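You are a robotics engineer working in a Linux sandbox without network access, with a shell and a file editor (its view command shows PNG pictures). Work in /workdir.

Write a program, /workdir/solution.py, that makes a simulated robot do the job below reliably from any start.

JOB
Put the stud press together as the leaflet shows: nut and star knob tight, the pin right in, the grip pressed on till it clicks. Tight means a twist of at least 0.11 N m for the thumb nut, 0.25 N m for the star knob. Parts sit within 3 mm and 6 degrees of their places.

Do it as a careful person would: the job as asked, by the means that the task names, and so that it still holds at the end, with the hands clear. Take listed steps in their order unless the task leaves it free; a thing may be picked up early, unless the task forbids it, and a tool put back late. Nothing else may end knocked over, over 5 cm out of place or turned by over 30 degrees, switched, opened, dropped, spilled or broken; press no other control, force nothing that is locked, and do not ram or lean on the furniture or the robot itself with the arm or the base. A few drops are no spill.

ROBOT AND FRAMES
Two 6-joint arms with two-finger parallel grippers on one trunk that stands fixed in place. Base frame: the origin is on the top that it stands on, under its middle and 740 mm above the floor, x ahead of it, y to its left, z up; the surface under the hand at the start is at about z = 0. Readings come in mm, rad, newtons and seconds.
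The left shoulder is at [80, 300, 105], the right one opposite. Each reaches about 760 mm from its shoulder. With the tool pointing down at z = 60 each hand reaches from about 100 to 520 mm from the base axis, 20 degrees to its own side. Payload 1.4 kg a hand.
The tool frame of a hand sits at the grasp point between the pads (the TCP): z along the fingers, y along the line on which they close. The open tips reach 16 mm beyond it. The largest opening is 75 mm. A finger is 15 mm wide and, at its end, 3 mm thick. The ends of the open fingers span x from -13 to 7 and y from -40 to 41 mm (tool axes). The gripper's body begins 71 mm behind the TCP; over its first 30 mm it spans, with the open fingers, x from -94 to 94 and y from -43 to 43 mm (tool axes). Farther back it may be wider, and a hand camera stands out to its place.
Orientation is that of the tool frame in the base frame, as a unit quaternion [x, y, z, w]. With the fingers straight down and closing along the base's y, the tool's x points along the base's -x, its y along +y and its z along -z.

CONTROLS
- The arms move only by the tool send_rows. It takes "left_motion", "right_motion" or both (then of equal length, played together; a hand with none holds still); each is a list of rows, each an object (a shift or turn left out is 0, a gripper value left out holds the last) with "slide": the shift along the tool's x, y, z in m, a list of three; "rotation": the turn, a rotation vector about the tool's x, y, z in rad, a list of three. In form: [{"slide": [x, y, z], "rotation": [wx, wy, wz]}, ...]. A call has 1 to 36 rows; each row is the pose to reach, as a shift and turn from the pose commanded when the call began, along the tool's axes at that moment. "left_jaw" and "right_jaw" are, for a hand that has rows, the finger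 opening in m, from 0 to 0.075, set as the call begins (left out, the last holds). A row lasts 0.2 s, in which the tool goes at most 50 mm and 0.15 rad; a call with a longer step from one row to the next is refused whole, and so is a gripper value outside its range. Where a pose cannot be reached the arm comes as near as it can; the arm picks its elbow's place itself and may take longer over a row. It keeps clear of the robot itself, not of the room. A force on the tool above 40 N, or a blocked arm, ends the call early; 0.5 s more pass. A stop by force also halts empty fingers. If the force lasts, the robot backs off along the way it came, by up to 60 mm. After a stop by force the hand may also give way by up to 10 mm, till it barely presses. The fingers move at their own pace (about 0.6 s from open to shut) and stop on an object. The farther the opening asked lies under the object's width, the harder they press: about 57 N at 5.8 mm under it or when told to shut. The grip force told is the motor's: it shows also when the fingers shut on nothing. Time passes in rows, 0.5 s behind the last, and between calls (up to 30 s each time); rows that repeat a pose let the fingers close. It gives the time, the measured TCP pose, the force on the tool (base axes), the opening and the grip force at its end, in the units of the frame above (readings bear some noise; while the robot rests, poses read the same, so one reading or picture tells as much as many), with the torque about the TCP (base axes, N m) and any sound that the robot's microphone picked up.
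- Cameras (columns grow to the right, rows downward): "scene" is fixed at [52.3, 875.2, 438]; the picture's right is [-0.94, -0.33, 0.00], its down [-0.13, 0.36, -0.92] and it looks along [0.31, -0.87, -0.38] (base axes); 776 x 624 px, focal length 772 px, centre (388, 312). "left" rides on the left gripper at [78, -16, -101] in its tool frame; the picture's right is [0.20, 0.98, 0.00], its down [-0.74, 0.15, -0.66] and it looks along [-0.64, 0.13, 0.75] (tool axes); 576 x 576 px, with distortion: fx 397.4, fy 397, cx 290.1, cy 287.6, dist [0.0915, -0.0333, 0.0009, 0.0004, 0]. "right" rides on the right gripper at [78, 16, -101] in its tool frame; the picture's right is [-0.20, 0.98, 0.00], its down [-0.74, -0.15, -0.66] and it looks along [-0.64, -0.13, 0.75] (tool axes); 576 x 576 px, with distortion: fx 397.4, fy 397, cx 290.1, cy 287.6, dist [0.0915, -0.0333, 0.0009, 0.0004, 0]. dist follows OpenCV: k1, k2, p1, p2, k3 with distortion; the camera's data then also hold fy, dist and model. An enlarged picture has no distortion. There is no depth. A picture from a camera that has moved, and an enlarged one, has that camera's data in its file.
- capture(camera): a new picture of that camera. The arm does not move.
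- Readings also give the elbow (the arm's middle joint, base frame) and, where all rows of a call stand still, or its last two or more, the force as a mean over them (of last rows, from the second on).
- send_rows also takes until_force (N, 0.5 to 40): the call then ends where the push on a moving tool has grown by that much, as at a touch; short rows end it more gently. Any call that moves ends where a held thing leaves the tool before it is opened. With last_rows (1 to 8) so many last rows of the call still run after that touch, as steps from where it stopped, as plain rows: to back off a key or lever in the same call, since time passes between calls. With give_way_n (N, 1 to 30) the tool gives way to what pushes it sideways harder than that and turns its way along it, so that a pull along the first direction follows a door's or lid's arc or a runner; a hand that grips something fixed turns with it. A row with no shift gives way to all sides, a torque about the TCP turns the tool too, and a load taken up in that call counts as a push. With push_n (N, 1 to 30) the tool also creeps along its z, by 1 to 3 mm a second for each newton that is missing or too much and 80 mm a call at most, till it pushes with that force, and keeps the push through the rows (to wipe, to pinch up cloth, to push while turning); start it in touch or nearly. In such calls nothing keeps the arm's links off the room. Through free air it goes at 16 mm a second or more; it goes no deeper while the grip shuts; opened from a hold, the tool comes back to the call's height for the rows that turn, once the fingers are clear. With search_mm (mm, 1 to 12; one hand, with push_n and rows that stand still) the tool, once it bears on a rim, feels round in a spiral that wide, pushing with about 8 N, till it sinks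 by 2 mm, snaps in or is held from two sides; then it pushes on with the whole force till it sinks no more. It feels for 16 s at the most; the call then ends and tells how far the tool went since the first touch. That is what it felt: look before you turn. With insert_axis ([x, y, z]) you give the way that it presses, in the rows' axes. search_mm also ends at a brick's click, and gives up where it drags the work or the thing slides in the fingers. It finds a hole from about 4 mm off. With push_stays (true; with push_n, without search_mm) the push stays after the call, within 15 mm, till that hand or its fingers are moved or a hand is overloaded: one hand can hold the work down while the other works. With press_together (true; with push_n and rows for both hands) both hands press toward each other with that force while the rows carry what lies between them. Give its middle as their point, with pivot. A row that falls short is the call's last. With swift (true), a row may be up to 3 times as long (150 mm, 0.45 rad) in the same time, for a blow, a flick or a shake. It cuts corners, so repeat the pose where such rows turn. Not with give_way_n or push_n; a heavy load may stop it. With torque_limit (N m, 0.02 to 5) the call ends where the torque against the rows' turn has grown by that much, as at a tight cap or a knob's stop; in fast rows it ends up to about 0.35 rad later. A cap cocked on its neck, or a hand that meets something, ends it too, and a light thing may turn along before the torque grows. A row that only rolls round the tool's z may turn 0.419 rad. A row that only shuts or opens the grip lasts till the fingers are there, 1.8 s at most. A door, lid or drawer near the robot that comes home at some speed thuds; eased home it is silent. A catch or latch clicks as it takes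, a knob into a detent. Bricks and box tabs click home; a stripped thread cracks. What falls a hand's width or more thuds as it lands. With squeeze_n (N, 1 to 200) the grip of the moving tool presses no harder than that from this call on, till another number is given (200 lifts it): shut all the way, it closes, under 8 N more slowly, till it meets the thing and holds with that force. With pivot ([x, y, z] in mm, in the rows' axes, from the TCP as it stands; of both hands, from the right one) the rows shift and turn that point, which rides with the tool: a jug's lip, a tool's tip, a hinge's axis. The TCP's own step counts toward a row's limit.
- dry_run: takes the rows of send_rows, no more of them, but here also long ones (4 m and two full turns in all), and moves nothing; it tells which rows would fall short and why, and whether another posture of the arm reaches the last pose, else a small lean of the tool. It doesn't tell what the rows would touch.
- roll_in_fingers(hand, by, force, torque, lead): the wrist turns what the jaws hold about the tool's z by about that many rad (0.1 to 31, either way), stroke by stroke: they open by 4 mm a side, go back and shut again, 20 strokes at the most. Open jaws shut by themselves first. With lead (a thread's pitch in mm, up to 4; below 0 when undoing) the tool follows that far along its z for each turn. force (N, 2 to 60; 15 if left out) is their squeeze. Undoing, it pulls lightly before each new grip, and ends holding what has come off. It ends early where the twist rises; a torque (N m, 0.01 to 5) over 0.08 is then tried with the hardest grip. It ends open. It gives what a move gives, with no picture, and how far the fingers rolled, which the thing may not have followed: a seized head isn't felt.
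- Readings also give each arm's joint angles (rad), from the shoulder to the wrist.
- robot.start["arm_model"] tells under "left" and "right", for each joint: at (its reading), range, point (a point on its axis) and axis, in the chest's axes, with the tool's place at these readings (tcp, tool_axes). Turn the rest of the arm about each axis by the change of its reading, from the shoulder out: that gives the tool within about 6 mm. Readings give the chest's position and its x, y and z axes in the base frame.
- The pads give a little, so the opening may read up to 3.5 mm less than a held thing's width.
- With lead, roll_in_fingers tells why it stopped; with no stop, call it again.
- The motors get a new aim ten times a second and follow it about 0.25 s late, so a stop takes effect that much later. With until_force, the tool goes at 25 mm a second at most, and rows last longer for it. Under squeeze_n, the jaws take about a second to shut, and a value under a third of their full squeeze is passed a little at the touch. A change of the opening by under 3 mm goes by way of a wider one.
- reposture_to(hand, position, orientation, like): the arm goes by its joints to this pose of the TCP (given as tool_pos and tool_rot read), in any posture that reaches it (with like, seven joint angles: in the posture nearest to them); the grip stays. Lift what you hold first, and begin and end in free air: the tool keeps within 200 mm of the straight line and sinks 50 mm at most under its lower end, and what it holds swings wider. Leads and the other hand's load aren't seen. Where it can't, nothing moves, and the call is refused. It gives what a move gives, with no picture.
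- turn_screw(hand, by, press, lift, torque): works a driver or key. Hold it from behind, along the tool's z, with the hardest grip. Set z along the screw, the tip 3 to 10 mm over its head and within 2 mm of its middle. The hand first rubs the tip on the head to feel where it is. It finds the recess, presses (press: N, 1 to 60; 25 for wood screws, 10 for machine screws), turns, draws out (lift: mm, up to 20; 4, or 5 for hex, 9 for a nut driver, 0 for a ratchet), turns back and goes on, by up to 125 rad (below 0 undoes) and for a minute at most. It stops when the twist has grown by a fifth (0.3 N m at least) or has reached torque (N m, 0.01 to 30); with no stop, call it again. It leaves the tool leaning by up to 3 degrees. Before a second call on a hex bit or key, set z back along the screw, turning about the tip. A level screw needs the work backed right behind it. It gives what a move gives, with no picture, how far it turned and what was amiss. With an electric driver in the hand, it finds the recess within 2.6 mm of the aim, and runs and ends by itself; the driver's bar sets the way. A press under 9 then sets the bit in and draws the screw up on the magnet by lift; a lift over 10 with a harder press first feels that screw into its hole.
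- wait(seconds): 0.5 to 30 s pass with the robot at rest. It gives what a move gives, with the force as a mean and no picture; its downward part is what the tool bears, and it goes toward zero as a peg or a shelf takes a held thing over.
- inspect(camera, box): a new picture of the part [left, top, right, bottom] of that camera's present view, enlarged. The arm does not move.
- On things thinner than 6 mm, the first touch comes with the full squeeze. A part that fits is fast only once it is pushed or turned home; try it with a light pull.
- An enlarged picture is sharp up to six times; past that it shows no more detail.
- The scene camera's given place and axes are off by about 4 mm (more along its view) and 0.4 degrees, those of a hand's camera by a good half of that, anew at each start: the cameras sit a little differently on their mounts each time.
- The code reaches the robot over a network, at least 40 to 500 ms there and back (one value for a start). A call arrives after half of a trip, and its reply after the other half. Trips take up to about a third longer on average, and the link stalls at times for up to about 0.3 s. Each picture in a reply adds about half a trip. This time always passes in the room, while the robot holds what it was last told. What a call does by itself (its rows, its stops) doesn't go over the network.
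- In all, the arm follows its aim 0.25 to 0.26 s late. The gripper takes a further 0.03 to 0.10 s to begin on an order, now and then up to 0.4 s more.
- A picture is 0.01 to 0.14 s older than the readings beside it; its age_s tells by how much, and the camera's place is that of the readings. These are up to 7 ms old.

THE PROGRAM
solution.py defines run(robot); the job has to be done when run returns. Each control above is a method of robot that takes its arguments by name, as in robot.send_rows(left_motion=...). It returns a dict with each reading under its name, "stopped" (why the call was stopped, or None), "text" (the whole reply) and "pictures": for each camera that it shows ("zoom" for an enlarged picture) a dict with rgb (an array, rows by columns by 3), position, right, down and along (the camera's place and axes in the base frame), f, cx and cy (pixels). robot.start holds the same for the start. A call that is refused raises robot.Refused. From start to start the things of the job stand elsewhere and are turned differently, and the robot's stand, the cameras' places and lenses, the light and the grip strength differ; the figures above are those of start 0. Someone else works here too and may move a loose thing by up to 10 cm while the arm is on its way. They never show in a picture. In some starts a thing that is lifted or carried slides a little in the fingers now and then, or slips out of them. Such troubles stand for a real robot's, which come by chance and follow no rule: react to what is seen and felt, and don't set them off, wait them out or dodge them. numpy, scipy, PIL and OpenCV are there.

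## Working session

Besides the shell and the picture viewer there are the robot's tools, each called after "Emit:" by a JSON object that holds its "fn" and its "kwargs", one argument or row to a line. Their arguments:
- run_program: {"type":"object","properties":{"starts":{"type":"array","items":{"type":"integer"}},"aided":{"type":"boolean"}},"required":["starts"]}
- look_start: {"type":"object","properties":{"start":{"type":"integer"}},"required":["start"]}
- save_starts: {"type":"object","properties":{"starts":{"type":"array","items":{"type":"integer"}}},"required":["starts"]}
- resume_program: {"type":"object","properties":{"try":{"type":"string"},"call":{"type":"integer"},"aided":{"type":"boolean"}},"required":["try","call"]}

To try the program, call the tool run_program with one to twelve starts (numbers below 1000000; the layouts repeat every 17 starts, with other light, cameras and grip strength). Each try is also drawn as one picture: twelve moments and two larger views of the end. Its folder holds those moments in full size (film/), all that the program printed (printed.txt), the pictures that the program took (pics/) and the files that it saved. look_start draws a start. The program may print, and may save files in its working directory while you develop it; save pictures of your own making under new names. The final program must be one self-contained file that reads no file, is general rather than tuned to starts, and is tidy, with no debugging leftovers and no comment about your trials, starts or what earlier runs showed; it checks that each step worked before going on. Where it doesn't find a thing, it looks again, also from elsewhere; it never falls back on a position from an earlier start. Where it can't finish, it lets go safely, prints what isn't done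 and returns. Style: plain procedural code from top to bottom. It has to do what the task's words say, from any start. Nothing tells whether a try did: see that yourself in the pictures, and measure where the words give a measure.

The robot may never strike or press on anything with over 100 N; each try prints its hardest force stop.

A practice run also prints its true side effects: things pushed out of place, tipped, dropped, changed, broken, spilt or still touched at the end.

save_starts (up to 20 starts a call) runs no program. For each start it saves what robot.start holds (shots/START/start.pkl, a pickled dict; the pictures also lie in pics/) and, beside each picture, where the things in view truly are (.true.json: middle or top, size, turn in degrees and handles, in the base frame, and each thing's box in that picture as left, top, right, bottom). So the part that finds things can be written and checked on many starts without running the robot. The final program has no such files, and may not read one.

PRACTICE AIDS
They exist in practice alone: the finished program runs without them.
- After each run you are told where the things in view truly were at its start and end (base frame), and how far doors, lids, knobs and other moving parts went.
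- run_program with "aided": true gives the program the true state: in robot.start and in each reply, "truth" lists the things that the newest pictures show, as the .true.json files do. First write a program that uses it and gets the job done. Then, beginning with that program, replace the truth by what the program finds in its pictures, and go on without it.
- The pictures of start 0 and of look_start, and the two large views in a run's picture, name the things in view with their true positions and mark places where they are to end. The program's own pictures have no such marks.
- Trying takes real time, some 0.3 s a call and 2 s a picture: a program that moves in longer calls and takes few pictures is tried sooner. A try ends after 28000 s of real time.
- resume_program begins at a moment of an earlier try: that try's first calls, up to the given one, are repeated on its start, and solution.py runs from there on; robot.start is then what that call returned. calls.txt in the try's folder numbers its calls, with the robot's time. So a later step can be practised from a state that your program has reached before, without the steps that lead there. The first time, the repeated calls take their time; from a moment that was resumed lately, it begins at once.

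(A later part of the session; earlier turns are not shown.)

```bash
cd /workdir && cat src/04_pictures.py src/05_shapes.py src/06_parts.py
```

```text
# ---------------------------------------------------------------- pictures

def project(view, points):
    """Pixel positions (column, row) of points."""
    local = (points - view.pose[:3, 3]) @ view.pose[:3, :3]
    depth = np.maximum(local[..., 2], 1.0)
    x, y = local[..., 0] / depth, local[..., 1] / depth
    if view.dist is not None:
        k1, k2, p1, p2 = view.dist[:4]
        r2 = np.minimum(x * x + y * y, 1.5)
        gain = 1 + r2 * (k1 + k2 * r2)
        x, y = (x * gain + 2 * p1 * x * y + p2 * (r2 + 2 * x * x),
                y * gain + 2 * p2 * x * y + p1 * (r2 + 2 * y * y))
    return np.stack([x, y], axis=-1) * view.focal + view.centre


def sight_lines(view, pixels):
    """Directions, in the camera's axes, in which pixels look."""
    flat = (np.asarray(pixels, float).reshape(-1, 2) - view.centre) / view.focal
    if view.dist is not None:
        flat = cv2.undistortPoints(flat[:, None], np.eye(3), view.dist)[:, 0]
    return np.c_[flat, np.ones(len(flat))]


def meet_level(camera, lines, height=0.0):
    """Where sight lines meet a level plane."""
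    ways = (camera[..., :3, :3] @ lines[..., None])[..., 0]
    return camera[..., :3, 3] + ways * ((height - camera[..., 2, 3]) / ways[..., 2])[..., None]


def sample(image, pixels, outside=0.0):
    """The image's values at pixel positions, given in rows and columns of positions."""
    return cv2.remap(image, pixels.astype(np.float32), None, cv2.INTER_LINEAR,
                     borderMode=cv2.BORDER_CONSTANT, borderValue=(outside,) * 3)


def new_view(picture, camera):
    dist = picture.get("dist")
    return Record(camera=camera, rgb=np.ascontiguousarray(picture["rgb"], np.uint8), pose=told_camera(picture),
                  focal=np.array([picture["f"], picture.get("fy", picture["f"])]),
                  centre=np.array([picture["cx"], picture["cy"]]) - 0.5,
                  dist=None if dist is None else np.array(dist, float), joints=None, gap=None,
                  screens=[], shades=None, colours=None)


def hand_view(arm, picture):
    """A hand camera's picture with the camera's true pose."""
    view = new_view(picture, arm.name)
    motors = unchain(inverse(arm.foot) @ view.pose @ inverse(arm.mount))
    view.joints, view.gap = arm.joints + 0.7 * (motors - arm.motors), arm.gap
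    view.pose = camera_pose(arm, view.joints)
    return view


def tints(rgb, blur):
    """Log red over green, log blue over green and log brightness of each pixel."""
    logs = np.log(cv2.GaussianBlur(rgb.astype(np.float32), (0, 0), blur) + 4)
    return np.dstack([logs[..., 0] - logs[..., 1], logs[..., 2] - logs[..., 1], logs.mean(axis=2)])


def bench_tint(views):
    """The bench's tint in one camera: the commonest greenish one in its pictures."""
    found = np.concatenate([tints(view.rgb[::3, ::3], 1.0).reshape(-1, 3) for view in views])
    found = found[(found[:, 2] > 3.9) & (found[:, 0] < -0.03) & (found[:, 0] + found[:, 1] < -0.3), :2]
    tint = np.median(found, axis=0)
    for reach in (0.15, 0.08, 0.05):
        tint = found[norm(found - tint) < reach].mean(axis=0)
    return tint


# ---------------------------------------------------------------- calibration against the bench's pattern

MAP_CORNER, MAP_SIZE = np.array([-60.0, -560.0]), np.array([760, 1120])


def bench_map(cell, view, scale):
    """The bench's pattern in a view as if seen from straight above, and where it is valid."""
    x, y = np.meshgrid(*[MAP_CORNER[i] + np.arange(0, MAP_SIZE[i], 4) + 2 - scale / 2 for i in (0, 1)])
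    ground = np.dstack([x, y, np.zeros_like(x)])
    size = tuple(int(n) for n in MAP_SIZE // scale)
    pixels = cv2.resize(project(view, ground).astype(np.float32), size)
    steep = cv2.resize((norm(ground - view.pose[:3, 3]) < 2 * view.pose[2, 3]).astype(np.uint8), size)
    tint = tints(view.rgb, 1.5)
    bench = ((norm(tint[..., :2] - cell.bench[view.camera]) < 0.09) & (tint[..., 2] > 3.7)).astype(np.uint8)
    bench = cv2.erode(cv2.morphologyEx(bench, cv2.MORPH_CLOSE, np.ones((3, 3))), np.ones((11, 11)))
    valid = cv2.erode(sample(bench, pixels) * steep, np.ones((3, 3))).astype(np.float32)
    flat = sample(tints(view.rgb, 0.5 * scale)[..., 2], pixels) * valid
    fine, coarse = [cv2.GaussianBlur(flat, (0, 0), blur) / (cv2.GaussianBlur(valid, (0, 0), blur) + 1e-6)
                    for blur in (0.7, 3.5)]
    return np.clip(fine - coarse, -0.05, 0.05) * valid, valid


def find_patch(patch, area):
    """How far from the area's middle the patch lies in it, or None."""
    scores = cv2.matchTemplate(area, patch, cv2.TM_CCOEFF_NORMED)
    _, best, _, (i, j) = cv2.minMaxLoc(scores)
    if best < 0.42 or min(i, j) < 1 or max(i, j) > len(scores) - 2:
        return None
    before, after = np.array([scores[j, i - 1], scores[j - 1, i]]), np.array([scores[j, i + 1], scores[j + 1, i]])
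    return np.array([i, j]) - len(scores) // 2 + 0.5 * (before - after) / np.minimum(before + after - 2 * best, -1e-6)


def shared_spots(cell, views, scale, reach):
    """Spots of the bench that several views show: for each sighting its spot, its view and its sight line."""
    half, step = 14, 24 // scale
    maps, cover = [], []
    for view in views:
        pattern, valid = bench_map(cell, view, scale)
        maps.append(pattern)
        cover.append(cv2.blur(valid, (2 * half, 2 * half))[::step, ::step].copy())
    cover, rim = np.array(cover), half + reach
    eyes = np.array([view.pose[:3, 3] for view in views])
    sightings = []
    for spot, (j, i) in enumerate(np.argwhere((cover > 0.8).sum(axis=0) > 1)):
        x, y = i * step, j * step
        if min(x, y, maps[0].shape[1] - x, maps[0].shape[0] - y) < rim:
            continue
        place = np.r_[MAP_CORNER + scale * np.array([x, y]), 0]
        first, *rest = sorted(np.flatnonzero(cover[:, j, i] > 0.8), key=lambda k: norm(eyes[k] - place))
        patch = maps[first][y - half:y + half, x - half:x + half]
        shifts = [(k, find_patch(patch, maps[k][y - rim:y + rim, x - rim:x + rim])) for k in rest]
        found = [(spot, k, *(place + scale * np.r_[shift, 0])) for k, shift in shifts if shift is not None]
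        if found:
            sightings += [(spot, first, *place)] + found
    sightings = np.array(sightings).reshape(-1, 5)
    owners, lines = sightings[:, 1].astype(int), np.zeros((len(sightings), 3))
    for k in np.unique(owners):
        lines[owners == k] = sight_lines(views[k], project(views[k], sightings[owners == k, 2:]))
    return np.unique(sightings[:, 0], return_inverse=True)[1], owners, lines


def view_poses(cell, views, errors):
    poses = np.zeros((len(views), 4, 4))
    for hand, own in zip(HANDS, errors.reshape(2, -1)):
        mine = [k for k, view in enumerate(views) if view.camera == hand]
        poses[mine] = camera_pose(cell.arms[hand], np.array([views[k].joints for k in mine]), own)
    return poses


def pull_on_views(poses, places, sightings, slack):
    """The normal equations for nudging the views, the spots' places solved out, and each sighting's miss in pixels."""
    spots, owners, lines = sightings
    ways, axes = places[spots] - poses[owners, :3, 3], np.swapaxes(poses[owners, :3, :3], 1, 2)
    local = (axes @ ways[..., None])[..., 0]
    flat = local[:, :2] / local[:, 2:]
    miss = 400 * (flat - lines[:, :2])
    gain = 1 / (1 + (norm(miss) / slack) ** 2) / (0.2 + slack)
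    slope = (axes[:, :2] - flat[..., None] * axes[:, 2:]) * (400 * gain / local[:, 2])[:, None, None]
    terms = np.concatenate([-slope, np.cross(slope, ways[:, None]), (gain[:, None] * miss)[..., None], slope[..., :2]], axis=2)
    products = np.swapaxes(terms, 1, 2) @ terms
    by_view, by_spot = np.zeros((len(poses), 9, 9)), np.zeros((len(places), 9, 9))
    np.add.at(by_view, owners, products)
    np.add.at(by_spot, spots, products)
    whiten = np.linalg.cholesky(np.linalg.inv(by_spot[:, 7:, 7:] + 1e-9 * np.eye(2)))
    coupling = np.zeros((len(poses), 6, len(places), 2))
    coupling[owners, :, spots] = products[:, :6, 7:] @ whiten[spots]
    coupling = coupling.reshape(6 * len(poses), -1)
    return (block_diag(*by_view[:, :6, :6]) - coupling @ coupling.T,
            coupling @ (by_spot[:, 6:7, 7:] @ whiten).ravel() - by_view[:, :6, 6].ravel(), norm(miss))


def fit_errors(cell, views, sightings, slacks):
    """Fits both arms' errors so that all sightings of a spot meet. Gives the share of them that then do."""
    spots, owners, lines = sightings
    usual, spread = np.tile(ERROR_USUAL, 2), np.tile(ERROR_SPREAD, 2)
    state = (np.concatenate([cell.arms[hand].errors for hand in HANDS]) - usual) / spread
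    noise, noise_spread = np.zeros((len(views), 6)), np.repeat([0.25, 0.06 * DEG], 3)
    weights = np.full(len(spots), 1e-6)
    weights[np.unique(spots, return_index=True)[1]] = 1
    for slack in slacks:
        exact = view_poses(cell, views, usual + spread * state)
        poses = nudged(exact, noise * noise_spread)
        met = meet_level(poses[owners], lines)
        places = np.stack([np.bincount(spots, weights * met[:, i]) / np.bincount(spots, weights) for i in range(3)], axis=1)
        stiffness, pull, misses = pull_on_views(poses, places, sightings, slack)
        weights = 1 / (1 + (misses / slack) ** 2) ** 2
        slopes = [difference(view_poses(cell, views, usual + spread * (state + 1e-3 * step)), exact).ravel() * 1e3
                  for step in np.eye(len(state))]
        slopes = np.r_[slopes, np.diag(np.tile(noise_spread, len(views)))]
        step = np.linalg.solve(slopes @ stiffness @ slopes.T + np.eye(len(slopes)), slopes @ pull - np.r_[state, noise.ravel()])
        state, noise = state + step[:len(state)], noise + step[len(state):].reshape(-1, 6)
    for hand, own in zip(HANDS, (usual + spread * state).reshape(2, -1)):
        cell.arms[hand].errors = own
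    for view, camera in zip(views, nudged(view_poses(cell, views, usual + spread * state), noise * noise_spread)):
        view.pose = camera
    log('calib', len(spots), np.median(misses), np.mean(misses < 1), noise.std(), abs(state).max(), abs(state).argmax())  #DEV
    return np.mean(misses < 1)


def calibrate(cell, views):
    """Finds the arms' errors, coarsely first. Tells whether the views then agree."""
    for hand in HANDS:
        cell.bench[hand] = bench_tint([view for view in views if view.camera == hand])
    for scale, reach, slacks in ((2, 28, (40, 25, 15, 10, 6, 4, 3, 2)), (2, 10, (6, 3, 2, 1)), (1, 4, (1.5, 0.7, 0.4))):
        sightings = shared_spots(cell, views, scale, reach)
        if len(sightings[0]) < 100:
            return False
        meeting = fit_errors(cell, views, sightings, slacks)
    return meeting > 0.7 and len(sightings[0]) > 20 * len(views)
# ---------------------------------------------------------------- shapes, made of convex solids

def arc(centre, radius, first=0.0, last=360.0, count=36):
    angles = np.linspace(first, last, count + 1) * DEG
    return np.asarray(centre, float) + radius * np.c_[np.cos(angles), np.sin(angles)]


def prism(outline, low, high, axis=2):
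    """Corners of an outline drawn out along an axis."""
    return np.concatenate([np.insert(np.asarray(outline, float), axis, level, axis=1) for level in (low, high)])


def box(xs, ys, zs):
    return np.array([(x, y, z) for x in xs for y in ys for z in zs], float)


def lathe(profile, centre=(0, 0), axis=2):
    """Corners of a turned solid, from (radius, level) pairs."""
    return np.concatenate([np.insert(arc(centre, radius)[:-1], axis, level, axis=1) for radius, level in profile])


def rim(outline, level, facing, axis=2):
    """A closed line on a face, such as a hole's rim, with the way that the face looks."""
    return np.insert(np.asarray(outline, float), axis, level, axis=1), facing * np.eye(3)[axis]


def new_solid(corners):
    hull = ConvexHull(corners)
    middle = (corners.min(axis=0) + corners.max(axis=0)) / 2
    return Record(hull=hull, corners=corners[hull.vertices], planes=np.unique(hull.equations.round(4), axis=0),
                  middle=middle, radius=norm(corners - middle).max())


def distance_to(solids, points, reach=np.inf):
    """About how far points lie outside the solids (below zero: inside); beyond the reach it is not worked out."""
    result = np.full(points.shape[:-1], reach)
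    for solid in solids:
        near = norm(points - solid.middle) < solid.radius + reach
        if near.any():
            depth = (points[near] @ solid.planes[:, :3].T + solid.planes[:, 3]).max(axis=-1)
            result[near] = np.minimum(result[near], depth)
    return result


def skin(solids, spacing):
    """Points spread evenly over the solids' outer faces."""
    faces = np.concatenate([solid.hull.points[solid.hull.simplices] for solid in solids])
    areas = norm(np.cross(faces[:, 1] - faces[:, 0], faces[:, 2] - faces[:, 0])) / 2
    faces = np.repeat(faces, np.ceil(5 * areas / spacing ** 2).astype(int), axis=0)
    points = np.sum(faces * RANDOM.dirichlet([0.7] * 3, len(faces))[..., None], axis=1)
    points = points[np.unique(np.floor(points / spacing) @ [1, 1e3, 1e6], return_index=True)[1]]
    return points[distance_to(solids, points, 1.0) > -0.1]


def covering_balls(solids, slack):
    """Rows of centre and radius of balls that cover the solids and stand out by no more than slack(centres)."""
    outside = skin(solids, 2.0)
    outside = outside[RANDOM.random(len(outside)) < 6 / slack(outside) ** 2]
    centres = outside[RANDOM.integers(len(outside), size=4000)]
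    centres = centres + RANDOM.normal(size=centres.shape) * (slack(centres) * RANDOM.uniform(0.3, 3, len(centres)))[:, None]
    depth = -distance_to(solids, centres)
    balls = np.c_[centres, depth + slack(centres)][depth > 0]
    covers, chosen = cdist(balls[:, :3], outside) < balls[:, 3:], []
    while covers.any():
        chosen.append(covers.sum(axis=1).argmax())
        covers = covers[:, ~covers[chosen[-1]]]
    return balls[chosen]


def edge_points(a, b, one, two, spacing):
    """Rows of: a point on an edge, the edge's direction, its two faces' normals, the length that it stands for."""
    lengths = norm(b - a)
    counts = np.ceil(lengths / spacing).astype(int)
    edge = np.repeat(np.arange(len(a)), counts)
    share = (np.arange(len(edge)) - np.repeat(np.cumsum(counts) - counts, counts) + 0.5) / counts[edge]
    return np.c_[a[edge] + (b - a)[edge] * share[:, None], unit(b - a)[edge], one[edge], two[edge],
                 lengths[edge] / counts[edge]]


def new_shape(pieces, rims=(), spacing=1.5, slack=lambda centres: np.full(len(centres), 3.0), wire=None):
    """A shape with the points on its edges that a picture may show, points in, on and round it, and covering balls."""
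    solids = [new_solid(np.asarray(piece, float)) for piece in pieces]
    edges = []
    for solid in solids:
        hull, normals = solid.hull, solid.hull.equations[:, :3]
        face, corner = np.nonzero(hull.neighbors > np.arange(len(normals))[:, None])
        bent = np.sum(normals[face] * normals[hull.neighbors[face, corner]], axis=1) < 0.9999
        face, corner = face[bent], corner[bent]
        ends = [hull.points[hull.simplices[face, (corner + k) % 3]] for k in (1, 2)]
        rows = edge_points(*ends, normals[face], normals[hull.neighbors[face, corner]], spacing)
        out = unit(rows[:, 6:9] + rows[:, 9:12])
        around = [rows[:, :3] + 0.25 * (out * np.cos(a) + np.cross(rows[:, 3:6], out) * np.sin(a))
                  for a in (np.arange(24) + 0.5) * 15 * DEG]
        filled, own = [(distance_to(group, np.array(around), 1.0) < 0.005).sum(axis=0) for group in (solids, [solid])]
        edges.append(rows[(filled == own) | ((abs(filled - 12) > 1) & (filled < 22))])
    for points, normal in rims:
        normals = np.tile(normal, (len(points), 1))
        edges.append(edge_points(points, np.roll(points, -1, axis=0), normals, normals, spacing))
    edges = np.concatenate(edges)
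    bend = np.sum(edges[:, 6:9] * edges[:, 9:12], axis=1)
    corners = np.concatenate([solid.corners for solid in solids])
    low, high = corners.min(axis=0), corners.max(axis=0)
    cloud = RANDOM.uniform(low - 7, high + 7, (12000, 3))
    depth = distance_to(solids, cloud)
    return Record(solids=solids, edges=edges, sharp=(bend < 0.8) | (bend > 0.99995), corners=corners,
                  bounds=box(*zip(low, high)), middle=cloud[depth < 0].mean(axis=0), radius=norm(high - low) / 2,
                  core=cloud[depth < -0.5][:250], halo=cloud[(depth > 2) & (depth < 7)][:350],
                  skin=skin(solids, spacing + 0.5), balls=covering_balls(solids, slack), wire=wire)


def hidden(solids, eye, points):
    """Which points lie behind one of the solids, seen from the eye."""
    result = np.zeros(len(points), bool)
    lengths = norm(eye - points)
    ways = (eye - points) / lengths[:, None]
    for solid in solids:
        near = np.flatnonzero(~result & (norm(np.cross(solid.middle - points, ways)) < solid.radius))
        height = points[near] @ solid.planes[:, :3].T + solid.planes[:, 3] + 0.12
        climb = ways[near] @ solid.planes[:, :3].T
        crossing = -height / np.where(abs(climb) < 1e-9, 1e-9, climb)
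        enters = np.where(climb <= -1e-9, crossing, 0).max(axis=1, initial=0)
        leaves = np.where(climb > -1e-9, crossing, np.inf).min(axis=1, initial=np.inf)
        result[near] = enters < np.minimum(leaves, lengths[near])
    return result
# ---------------------------------------------------------------- the hands, the press and its parts
# The press's frame: on the bench under the column, x toward the die, z up.

BED, SHOULDER, HEAD_HEIGHT = 24.0, 104.0, 40.0
STUD_X, PIVOT_X, BORE_X, PIVOT_Z = 43.2, 52.2, 88.0, 83.2


def hand_shapes():
    """A finger with its pad in the plane y = 0, the gripper's body, and the camera on its stalk in its own frame."""
    tip = box((-3, 6), (0, 2.5), [16])
    knuckle = box((-26, 6.5), (0, 5.5), [-8])
    root = np.r_[box((-62, 7.5), (0, 19), [-41]), box((-62, 7.5), (0, 27), (-58, -64))]
    finger = [np.r_[tip, knuckle], np.r_[knuckle, root], box((-94, -62), (0, 27), (-64, -46))]
    body = [box((-94, 8), (-43, 43), (-84, -60)), lathe([(29, -84), (29, -197)], (-44, 0)),
            box((-94, -70), (-15, 15), (-110, -84))]
    camera = [box((-11, 11), (-11, 11), (-24, -2)), np.r_[box((-4, 4), [0], (-17, -9)), box((-4, 4), [85], (52, 64))]]

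    def slack(centres):
        return np.minimum(1.2 + 0.085 * (16 - centres[:, 2]), 8.0)

    return {"finger": new_shape(finger, slack=slack),
            "thumb": new_shape([piece * [1, -1, 1] for piece in finger], slack=slack),
            "palm": new_shape(body, spacing=4.0, slack=slack),
            "camera": new_shape(camera, spacing=4.0, slack=lambda centres: np.full(len(centres), 7.0))}


def star_lobes():
    lobe = np.r_[[(0, 0), (10.35, -7.52)], arc((15.4, 0), 4.5, -68, 68, 8), [(10.35, 7.52)]]
    return [apply(turn(Z, 72 * DEG * k), prism(lobe, 13.2, 24.5)) for k in range(5)]


def coil():
    """The spring's wire: points along its middle line, and its radius."""
    heights = np.interp(np.linspace(0, 6, 217), [0, 1, 5, 6], [1.1, 3.3, 22.7, 24.9])
    points = np.c_[arc((0, 0), 8.2, 0, 6 * 360, 216), heights]
    return Record(edges=edge_points(points[:-1], points[1:], points, points, 2.0), radius=1.07)


def press_shapes():
    bed = np.r_[arc((-28, 28), 12, 87, 180, 8), arc((-28, -28), 12, 180, 273, 8),
                arc((94, -3.1), 30.2, -87, 0, 9), arc((94, 3.1), 30.2, 0, 87, 9)]
    beam = np.r_[arc((-15.6, 12), 6, 90, 180, 5), arc((-15.6, -12), 6, 180, 270, 5), arc((BORE_X, 0), 18, -90, 90, 16)]
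    cheek = np.r_[[(PIVOT_X - 15.7, 39.2), (PIVOT_X + 15.7, 39.2)], arc((PIVOT_X, PIVOT_Z), 12.6, 0, 180, 16)]
    bar = np.r_[arc((0, 0), 10.8, 90, 270, 16), [(119.5, -6.6), (119.5, 6.8)]]
    square = 10.8 * np.array([(1, 1), (1, -1), (-1, -1), (-1, 1)])
    return {
        "base": new_shape(
            [prism(bed, 0, 23.3), box((-16.3, 16.3), (-15.7, 15.7), (23.3, 103.8)),
             box((-9.8, 9.8), (-9.8, 9.8), (103.8, 143.2)), lathe([(3.9, 143.2), (3.9, 153.8), (2.9, 154.8)]),
             lathe([(2.9, 23.3), (2.9, 36.2), (2.1, 37)], (STUD_X, 0)),
             box((-60, -40), (-11.8, 11.8), (0, 6.2)), box((122, 143.8), (-11.8, 11.8), (0, 6.2)),
             box((28, 57), (13.7, 15.7), (23.3, 25.9)), box((28, 57), (-15.7, -13.7), (23.3, 25.9))],
            [rim(arc((BORE_X, 0), 5.5), 23.4, 1)], 2.5),
        "die": new_shape([lathe([(4.3, 0), (5, 0.8), (5, 10)]), lathe([(10, 10), (10, 20.9), (8.8, 22)])],
                         [rim(arc((0, 0), 6.5), 22, 1)]),
        "guide": new_shape([box((-17.8, 18.2), (-12.9, 12.9), (0, 3.8)), box((18.2, 21.9), (-25.9, 25.9), (0, 20))],
                           [rim(arc((0, 0), 3.7), 3.8, 1), rim(arc((0, 0), 3.7), 0, -1)]),
        "nut": new_shape([lathe([(5.9, 0), (5.9, 14)]), lathe([(10.2, 14), (10.2, 24)])],
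                         [rim(arc((0, 0), 3), 24, 1), rim(arc((0, 0), 3), 0, -1)]),
        "head": new_shape(
            [prism(beam, 0.4, 39.2), prism(cheek, 4.8, 12.3, 1), prism(cheek, -12.3, -4.8, 1)],
            [rim(outline, level, facing) for level, facing in ((0.3, -1), (39.7, 1))
             for outline in (arc((BORE_X, 0), 6.6), square)]
            + [rim(arc((PIVOT_X, PIVOT_Z), 4.4), 12.3 * side, side, 1) for side in (1, -1)], 2.0),
        "knob": new_shape([lathe([(12.9, 0), (12.9, 8)]), lathe([(9, 8), (9, 13.2)])] + star_lobes()),
        "spring": new_shape([lathe([(9.2, 0.4), (9.2, 25.6)])],
                            [rim(arc((0, 0), 7.3), 25.6, 1), rim(arc((0, 0), 7.3), 0.4, -1)], wire=coil()),
        "ram": new_shape([lathe([(5, 0), (5.95, 1), (5.95, 100)]), lathe([(11.4, 100), (11.4, 107), (10.5, 108)])]),
        "lever": new_shape(
            [prism(bar, -3.8, 3.8, 1), prism([(20.5, -9), (32.2, -15.8), (40, -15.8), (52, -8.7)], -3.8, 3.8, 1),
             lathe([(8.9, 119.5), (8.9, 124.5)], axis=0), lathe([(5.95, 124.5), (5.95, 158), (4.5, 160)], axis=0)],
            [rim(arc((0, 0), 4.4), 3.8 * side, side, 1) for side in (1, -1)], 2.0),
        "pin": new_shape([lathe([(3, 0), (3.95, 1.5), (3.95, 31)]), lathe([(7.5, 31), (7.5, 42), (6.5, 43)])]),
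        "grip": new_shape([lathe([(10.7, 0), (10.7, 75), (8.5, 79), (5, 80)])], [rim(arc((0, 0), 6.2), 0, -1)]),
        "block": new_shape([box((-68, 68), (-25, 25), (0, 35.8))], spacing=3.0),
        "rest": new_shape([box((-24, 24), (-8.5, 3), (0, 4))]
                          + [box((24 * side, 40 * side), ys, zs) for side in (1, -1)
                             for ys, zs in (((-45, 46), (0, 11.7)), ((15.5, 18.5), (11.7, 16.5)), ((44, 47), (11.7, 16.5)))],
                          spacing=2.5),
    }


UNSEEN, BENCH, GREY, RED, WOOD, BRASS, BLUE = range(7)
ROUND = 24

# Each thing's colour, how many turns about its z leave it the same, and how high its holder may lift it.
THINGS = {"base": (RED, 1, 0), "head": (RED, 1, 0), "block": (WOOD, 2, 0), "rest": (WOOD, 1, 0),
          "lever": (GREY, 1, 9), "grip": (GREY, ROUND, 11.5), "ram": (GREY, ROUND, 4), "knob": (GREY, 5, 0),
          "guide": (GREY, 1, 0), "spring": (BLUE, ROUND, 0), "nut": (BRASS, ROUND, 0), "die": (BRASS, ROUND, 26),
          "pin": (BRASS, ROUND, 6)}

# Where a part may be pinched: the point between the pads, the line on which they close, its width there, a cost.
PINCHES = {
    "die": [((0, 0, 17), X, 20, 0), ((0, 0, 4.5), X, 10, 3)],
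    "guide": [((20, 0, 13), X, 4, 0), ((20, 0, 12), Y, 52, 0.6)],
    "nut": [((0, 0, 20), X, 20.4, 0), ((0, 0, 5.5), X, 12, 3)],
    "head": [((50, 0, 72), Y, 24.6, 0), ((47, 0, 24), Y, 36, 0.5), ((20, 0, 20), Z, 40, 2)],
    "knob": [((1.4, 0, 19), X, 37, 0), ((0, 0, 4), X, 26, 3)],
    "spring": [((0, 0, 16), X, 18.4, 0)],
    "ram": [((0, 0, 104), X, 22.8, 0), ((0, 0, 60), X, 12, 0)],
    "lever": [((x, 0, 0), Y, 8, abs(x - 80) / 40) for x in (25, 65, 85, 105)]
             + [((x, 0, 0), Z, 21.6 - x / 14.5, abs(x - 70) / 40) for x in (64, 76, 100)],
    "pin": [((0, 0, 37.5), X, 15, 0), ((0, 0, 40), X, 15, 0.6), ((0, 0, 14), X, 8, 1)],
    "grip": [((0, 0, z), X, 21.4, abs(z - 44) / 40) for z in (18, 40, 48, 62)],
}

# Where on the pad, in the tool's frame, a pinch may lie; near the tip it holds less steadily.
PAD_SPOTS = [((0, 0, 10.5), 0.7), ((-3, 0, 4.5), 0.2), ((-7, 0, -2), 0.0)]


def upright(down):
    """The turn that brings a direction to point straight down."""
    axis = np.cross(down, -Z)
    return pose(axes=rot(unit(axis if norm(axis) > 1e-6 else X) * angle_between(down, -Z)))


def resting_poses(shape, symmetry):
    """The ways in which a shape can lie on a level surface, its middle over the origin."""
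    planes, found = new_solid(shape.corners).planes, []
    for *down, offset in planes[np.argsort(planes[:, 2])]:
        down = np.array(down)
        height = -offset - down @ shape.middle
        steady = np.max(planes[:, :3] @ (shape.middle + height * down) + planes[:, 3]) < 0.002
        alike = apply(turn(Z, np.arange(symmetry) * 2 * np.pi / symmetry), down)
        if steady and all(angle_between(alike, -place[2, :3]).min() > 12 * DEG for place in found):
            found.append(pose(Z * height) @ upright(down) @ pose(-shape.middle))
    return found


def possible_grasps(shapes, name):
    """All the ways to hold a part: its poses in the tool's frame, with the width between the pads and a cost."""
    found = []
    for point, closing, width, cost in PINCHES.get(name, []):
        for spot, extra in PAD_SPOTS:
            for side in (1,) if THINGS[name][1] == ROUND else (1, -1):
                for angle in np.arange(0, 360, 15) * DEG:
                    grasp = pose(spot) @ turn(Y, angle) @ turn(X, np.pi / 2) @ upright(side * closing) @ pose(-np.array(point))
                    points = apply(grasp, shapes[name].skin[::3])
                    if (distance_to(shapes["palm"].solids, points, 6.0).min() > 5 and distance_to(
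                            shapes["finger"].solids, np.c_[points[:, 0], abs(points[:, 1]) - width / 2 - 1, points[:, 2]], 1.0).min() > 0):
                        found.append((grasp, width, cost + extra))
    return Record(**{key: np.array([row[k] for row in found]) for k, key in enumerate(("poses", "widths", "costs"))})


def new_thing(shapes, name):
    shape, (colour, symmetry, lift) = shapes[name], THINGS[name]
    rests = resting_poses(shape, symmetry)
    return Record(name=name, shape=shape, colour=colour, lift=lift, pose=None, match=0.7, checked=False, fitted=False,
                  grasps=possible_grasps(shapes, name), pairs=None,
                  turns=turn(Z, np.arange(symmetry) * 2 * np.pi / symmetry),
                  rests=rests[:1] if name in ("base", "block", "rest") else rests)
```

```bash
cd /workdir && cat src/07_fitting.py src/08_travel.py
```

```text
# ---------------------------------------------------------------- fitting shapes to pictures

def shading(view):
    """The picture in a form in which steps of brightness and of colour count alike."""
    if getattr(view, "shades", None) is None:
        logs = np.log(cv2.GaussianBlur(view.rgb.astype(np.float32), (0, 0), 0.9) + 14)
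        view.shades = logs + 0.8 * (logs - logs.mean(axis=2, keepdims=True))
    return view.shades


def unblocked(view, points, screens, border=3):
    """Which points lie in the picture and behind none of the screens, given as (shape, pose)."""
    eye, pixels = view.pose[:3, 3], project(view, points)
    free = ((points - eye) @ view.pose[:3, 2] > 20) & (pixels > border).all(axis=1)
    free &= (pixels < np.array(view.rgb.shape[1::-1]) - 1 - border).all(axis=1)
    ways = unit(points - eye)
    for shape, place in screens:
        near = free & (norm(np.cross(apply(place, shape.bounds.mean(axis=0)) - eye, ways)) < shape.radius)
        if near.any():
            back = inverse(place)
            free[near] = ~hidden(shape.solids, apply(back, eye), apply(back, points[near]))
    return free


def wire_edges(wire, eye):
    """Rows of edge points on both sides of a coiled wire, but for those that the wire itself hides."""
    side = wire.radius * unit(np.cross(wire.edges[:, 3:6], eye - wire.edges[:, :3]))
    rows = np.r_[wire.edges, wire.edges] + np.pad(np.r_[side, -side], ((0, 0), (0, 10)))
    ways, middles = rows[:, :3] - eye, wire.edges[:, :3] - eye
    crossed = cdist(unit(ways), unit(middles)) * norm(middles) < 1.05 * wire.radius
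    return rows[~(crossed & (norm(middles) < norm(ways)[:, None] - 1.5)).any(axis=1)]


def seen_edges(view, shape, place, screens):
    """The rows of the shape's edge points that the view shows, and which of them are on its outline."""
    eye = apply(inverse(place), view.pose[:3, 3])
    if shape.wire and view.focal[0] > 3 * norm(eye):
        edges = wire_edges(shape.wire, eye)
        edges = edges[unblocked(view, apply(place, edges[:, :3]), screens)]
        return edges, np.ones(len(edges), bool)
    toward = eye - shape.edges[:, :3]
    one, two = [np.sum(toward * shape.edges[:, k:k + 3], axis=1) > 0 for k in (6, 9)]
    rows = np.flatnonzero((one != two) | (one & shape.sharp))
    rows = rows[unblocked(view, apply(place, shape.edges[rows, :3]), [(shape, place), *screens])]
    return shape.edges[rows], (one != two)[rows]


def edge_scan(view, shape, place, screens, reach):
    """How strongly the picture changes across each of the shape's edges, up to so many mm to either side."""
    edges, outline = seen_edges(view, shape, place, screens)
    if len(edges) < 8:
        return None
    points = apply(place, edges[:, :3])
    pixels = project(view, points)
    along = project(view, points + 0.1 * edges[:, 3:6] @ place[:3, :3].T) - pixels
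    scale = view.focal[0] / np.median(norm(points - view.pose[:3, 3]))
    weight = edges[:, 12] * norm(along) / (0.1 * scale) * np.where(outline, 1.0, 0.6)
    along = unit(along)
    across = along[:, ::-1] * [-1, 1]
    stride = max(1.0, reach * scale / 25)
    offsets = stride * np.arange(-int(reach * scale / stride) - 4, int(reach * scale / stride) + 5)
    shades = shading(view) if stride < 1.5 else cv2.GaussianBlur(shading(view), (0, 0), 0.6 * stride)
    spots = pixels[:, None] + across[:, None] * offsets[:, None]
    limit = np.array(view.rgb.shape[1::-1]) - 1
    strips = np.array([sample(shades, np.clip(spots + side * stride * along[:, None], 0, limit))
                       for side in (-3, -1.5, 0, 1.5, 3)])
    mean = strips.mean(axis=0)
    change = norm(mean[:, 2:] - mean[:, :-2]) - 0.35 * norm(strips[3] - strips[1])[:, 1:-1]
    change = np.maximum(change, 0)
    before, middle, after = change[:, :-2], change[:, 1:-1], change[:, 2:]
    peak = (middle >= before) & (middle > after)
    offsets = offsets[2:-2] + stride * np.where(peak, 0.5 * (before - after) / np.minimum(before + after - 2 * middle, -1e-6), 0)
    floor = 0.035 + 2 * np.percentile(change, 35)
    strength = peak * middle ** 3 / (middle ** 3 + floor ** 3) * (0.6 + 0.4 * np.minimum(middle / 0.4, 1))
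    return Record(view=view, points=edges[:, :3], pixels=pixels, across=across, offsets=offsets / scale,
                  strength=strength, weight=weight, scale=scale, outline=outline)


def edge_travel(scan, places):
    """How many mm each scanned point has gone across its edge when the shape takes these poses."""
    return np.sum((project(scan.view, apply(places, scan.points)) - scan.pixels) * scan.across, axis=-1) / scan.scale


def fit_shape(shape, place, sights, spread, reaches=(4.0, 1.5, 0.8), prior=None):
    """Moves a shape till its edges lie on those in the pictures.

    sights are (view, screens); spread's columns are the steps (see nudged) by which the pose may well be off from
    the prior one.
    """
    prior = place if prior is None else prior
    state = np.linalg.lstsq(spread, difference(place, prior), rcond=None)[0]
    for reach in reaches:
        scans = [scan for view, screens in sights if (scan := edge_scan(view, shape, place, screens, reach))]
        for width in reach * np.array([0.7, 0.6, 0.5, 0.4, 0.32, 0.25]):
            trials = nudged(prior, (state + np.r_[[0 * state], 1e-3 * np.eye(len(state))]) @ spread.T)
            stiffness, pull = np.eye(len(state)), -state
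            for scan in scans:
                travel = edge_travel(scan, trials)
                slopes, misses = (travel[1:] - travel[0]) * 1e3, scan.offsets - travel[0][:, None]
                blur = max(width, 0.9 / scan.scale)
                odds = scan.strength * np.exp(-0.5 * (misses / blur) ** 2)
                total = odds.sum(axis=1)
                weight = scan.weight * total / (total + 0.15) / (blur ** 2 + 0.05)
                stiffness = stiffness + (slopes * weight) @ slopes.T
                pull = pull + (slopes * weight) @ ((odds * misses).sum(axis=1) / (total + 1e-9))
            state = state + np.linalg.solve(stiffness, pull)
        place = nudged(prior, spread @ state)
    return place


def edge_match(shape, place, sights):
    """The share of the shape's visible edges that the pictures bear out, and their length in mm."""
    borne, length = 0.0, 1e-6
    for view, screens in sights:
        if scan := edge_scan(view, shape, place, screens, 1.5):
            near = scan.strength * np.exp(-0.5 * (scan.offsets / max(0.45, 1.0 / scan.scale)) ** 2)
            borne, length = borne + near.max(axis=1) @ scan.weight, length + scan.weight.sum()
    return borne / length, length


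def loose(shift, twist, lift=None, tilt=None):
    """A spread: mm in the level, degrees about the vertical, mm up and degrees of tilt."""
    lift, tilt = shift if lift is None else lift, twist if tilt is None else tilt
    return np.diag([shift, shift, lift, tilt * DEG, tilt * DEG, twist * DEG])


def refit(thing, sights, spread):
    """Fits a thing near its pose; from other starts too, if it matches worse than it used to. Gives match and pose."""
    best = (0.0, thing.pose)
    for attempt in range(22):
        start = nudged(thing.pose, spread @ RANDOM.normal(size=spread.shape[1]) * max(attempt - 1, 0) ** 0.5 * 0.6)
        place = fit_shape(thing.shape, start, sights, spread, (4.0, 2.0, 1.0, 0.6) if attempt % 2 else (1.5, 1.0, 0.6), thing.pose)
        match = edge_match(thing.shape, place, sights)[0]
        if match > best[0] + 0.01:
            best = (match, place)
        if attempt and best[0] > (0.87 if attempt < 9 else 0.72) * thing.match:
            break
    return best
# ---------------------------------------------------------------- keeping clear of things

JOINT_LEVER = np.array([400, 400, 300, 220, 170, 90])


def placed_balls(frames, balls):
    centres = apply(frames, balls[:, :3])
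    return np.concatenate([centres, np.broadcast_to(balls[:, 3:], centres.shape[:-1] + (1,))], axis=-1)


def hand_pieces(cell, arm, tool, gap):
    """The hand as (shape, pose): its two fingers, its body and its camera."""
    half = np.multiply.outer(gap, Y / 2)
    return [(cell.shapes["finger"], tool @ pose(half)), (cell.shapes["thumb"], tool @ pose(-half)),
            (cell.shapes["palm"], tool), (cell.shapes["camera"], tool @ arm.mount)]


def arm_balls(cell, arm, joints, gap, load=None):
    """Balls that cover the forearm, the wrist, the hand and its load, (shape, grasp), for each row of joints."""
    tool, points = true_chain(arm, joints)
    pieces = hand_pieces(cell, arm, tool, gap) + ([(load[0], tool @ load[1])] if load else [])
    elbow, wrist, centre = points[:, 1], points[:, 2], points[:, 3]
    outward = (tool[:, :3, :3] @ rot(-joints[:, 5:] * Z))[:, :, 0]
    links = [(elbow + (wrist - elbow) * share, 58 - 12 * share) for share in np.linspace(0, 1, 7)]
    links += [(centre - 35 * outward, 40), (centre - 62 * outward, 42), ((centre + wrist) / 2 - 45 * outward, 48)]
    links = np.stack([np.c_[place, np.full(len(joints), radius)] for place, radius in links], axis=1)
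    return np.concatenate([placed_balls(frames, shape.balls) for shape, frames in pieces] + [links], axis=1)


def load_of(arm):
    return (arm.holds.shape, arm.grasp) if arm.holds else None


def standing_things(cell, without=()):
    """The things whose places are known and that no hand holds."""
    without = [*without, *(arm.holds.name for arm in cell.arms.values() if arm.holds)]
    return [thing for thing in cell.things.values() if thing.pose is not None and thing.name not in without]


def new_space(points, balls):
    """Points and balls to keep clear of, the balls sorted by size."""
    sizes = np.digitize(balls[:, 3], [5, 12, 22, 38, 50])
    return Record(tree=cKDTree(points),
                  balls=[(balls[sizes == size, 3].max(), cKDTree(balls[sizes == size, :3])) for size in np.unique(sizes)])


def surroundings(cell, arm, without=(), alone=False):
    """What an arm has to keep clear of; alone, the other arm is taken to be parked unless it has to stay."""
    points = np.concatenate([cell.clutter] + [apply(thing.pose, thing.shape.skin) for thing in standing_things(cell, without)])
    other = cell.arms[OTHER[arm.name]]
    posts = [(0, 0, z, 45) for z in range(0, 800, 50)] + [(*other.foot[:2, 3], z, 65) for z in (30, 100)]
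    posts += [(*arm.foot[:2, 3], z, 45) for z in (20, 60, 100)]
    joints = PARK if alone and not other.stays else other.joints
    load = load_of(other) if other.holds and other.holds.name not in without else None
    balls = arm_balls(cell, other, np.array([joints, *other.booked]), other.gap, load)
    return new_space(points, np.r_[balls.reshape(-1, 4), posts])


def ball_clearance(space, balls, reach=22.0):
    """For each row of balls, how far they all are from the bench and the surroundings, up to the reach."""
    radii = balls[0, :, 3]
    result = np.minimum((balls[..., 2] - radii).min(axis=1), reach)
    for low, high in ((20, 60), (8, 20), (0, 8)):
        rows, columns = np.nonzero((result > -8)[:, None] & (radii > low) & (radii <= high))
        away = space.tree.query(balls[rows, columns, :3], distance_upper_bound=high + reach)[0]
        for radius, tree in space.balls:
            away = np.minimum(away, tree.query(balls[rows, columns, :3], distance_upper_bound=radius + high + reach)[0] - radius)
        np.minimum.at(result, rows, away - radii[columns])
    return result


def clearance(cell, space, arm, joints, gap, load=None):
    """For each row of joints, how far the arm is from the surroundings, and its hand from its own upper arm."""
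    joints = np.atleast_2d(joints)
    balls, points = arm_balls(cell, arm, joints, gap, load), true_chain(arm, joints)[1]
    upper, ways = unit(points[:, 1:2] - points[:, :1]), balls[:, :-10, :3] - points[:, :1]
    ways = ways - upper * np.clip(np.sum(ways * upper, axis=-1, keepdims=True), 0, UPPER_ARM)
    return np.minimum(ball_clearance(space, balls), (norm(ways) - balls[:, :-10, 3]).min(axis=1) - 50)


def find_route(cell, arm, goal, gap):
    """Joint readings to go through to the goal, with room to spare wherever its ends allow; None if there are none."""
    space, load = surroundings(cell, arm), load_of(arm)
    ends = np.array([arm.joints, goal])
    at_ends, places = clearance(cell, space, arm, ends, gap, load), true_chain(arm, ends)[0][:, :3, 3]

    def roomy(joints, margin):
        gone = cdist(true_chain(arm, joints)[0][:, :3, 3], places)
        wanted = np.minimum((at_ends - 1.5 + 0.12 * np.maximum(gone - 15, 0)).min(axis=1), margin)
        return clearance(cell, space, arm, joints, gap, load) > wanted

    def passable(a, b, margin):
        way = np.linspace(a, b, int(norm((b - a) * JOINT_LEVER) / 11) + 3)
        return roomy(way[1::6], margin).all() and roomy(way, margin).all()

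    for count, scatter, margin in ((0, 0.0, 18), (70, 0.6, 18), (160, 1.2, 14), (240, 1.0, 9)):
        vias = ends[0] + (ends[1] - ends[0]) * np.clip(RANDOM.uniform(-0.5, 1.5, (count, 1)), 0, 1)
        vias += scatter * RANDOM.uniform(0.1, 1, (count, 1)) * RANDOM.normal(
            [0, -0.3, -0.1, 0.1, 0, 0], [0.15, 0.25, 0.3, 0.3, 0.3, 0.3], (count, 6))
        nodes = np.r_[ends, [PARK], arm.came[-8:], np.clip(vias, JOINT_LOW + 0.03, JOINT_HIGH - 0.03)][:count + 2]
        nodes = nodes[roomy(nodes, margin)]
        lengths = cdist(nodes * JOINT_LEVER, nodes * JOINT_LEVER) + 40
        passed = np.zeros(lengths.shape, bool)
        for _ in range(3 * count + 1):
            before = dijkstra(lengths, indices=1, return_predecessors=True)[1]
            stops = [0]
            while before[stops[-1]] >= 0:
                stops.append(before[stops[-1]])
            for a, b in zip(stops, stops[1:]):
                passed[a, b] = passed[a, b] or passable(nodes[a], nodes[b], margin)
                if not passed[a, b]:
                    lengths[a, b] = lengths[b, a] = 0
                    break
            else:
                if len(stops) > 1:
                    return nodes[stops[1:]]
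                break
    return None


def travel(cell, arm, goal, gap=None, route=None):
    """Takes the arm to these joint readings by a clear way; an empty hand opens to the gap as it goes."""
    route = find_route(cell, arm, goal, max(arm.gap, gap or 0)) if route is None else route
    if route is None:
        raise Trouble(f"the {arm.name} arm has no clear way")
    options = {} if gap is None or abs(gap - arm.gap) < 1.5 else {"jaw": gap}
    for corner in route:
        arm.came.append(arm.joints)
        reply = follow(cell, arm, np.array([corner]), 25.0 if arm.holds else 38.0, **options)
        if reply["stopped"]:
            raise Trouble(f"the {arm.name} arm was stopped on its way: {reply['stopped']}")


def park(cell, arm):
    """Takes an arm out of the way, unless it has to stay where it is."""
    if not arm.stays and norm(arm.joints - PARK) > 0.1:
        travel(cell, arm, PARK)
```

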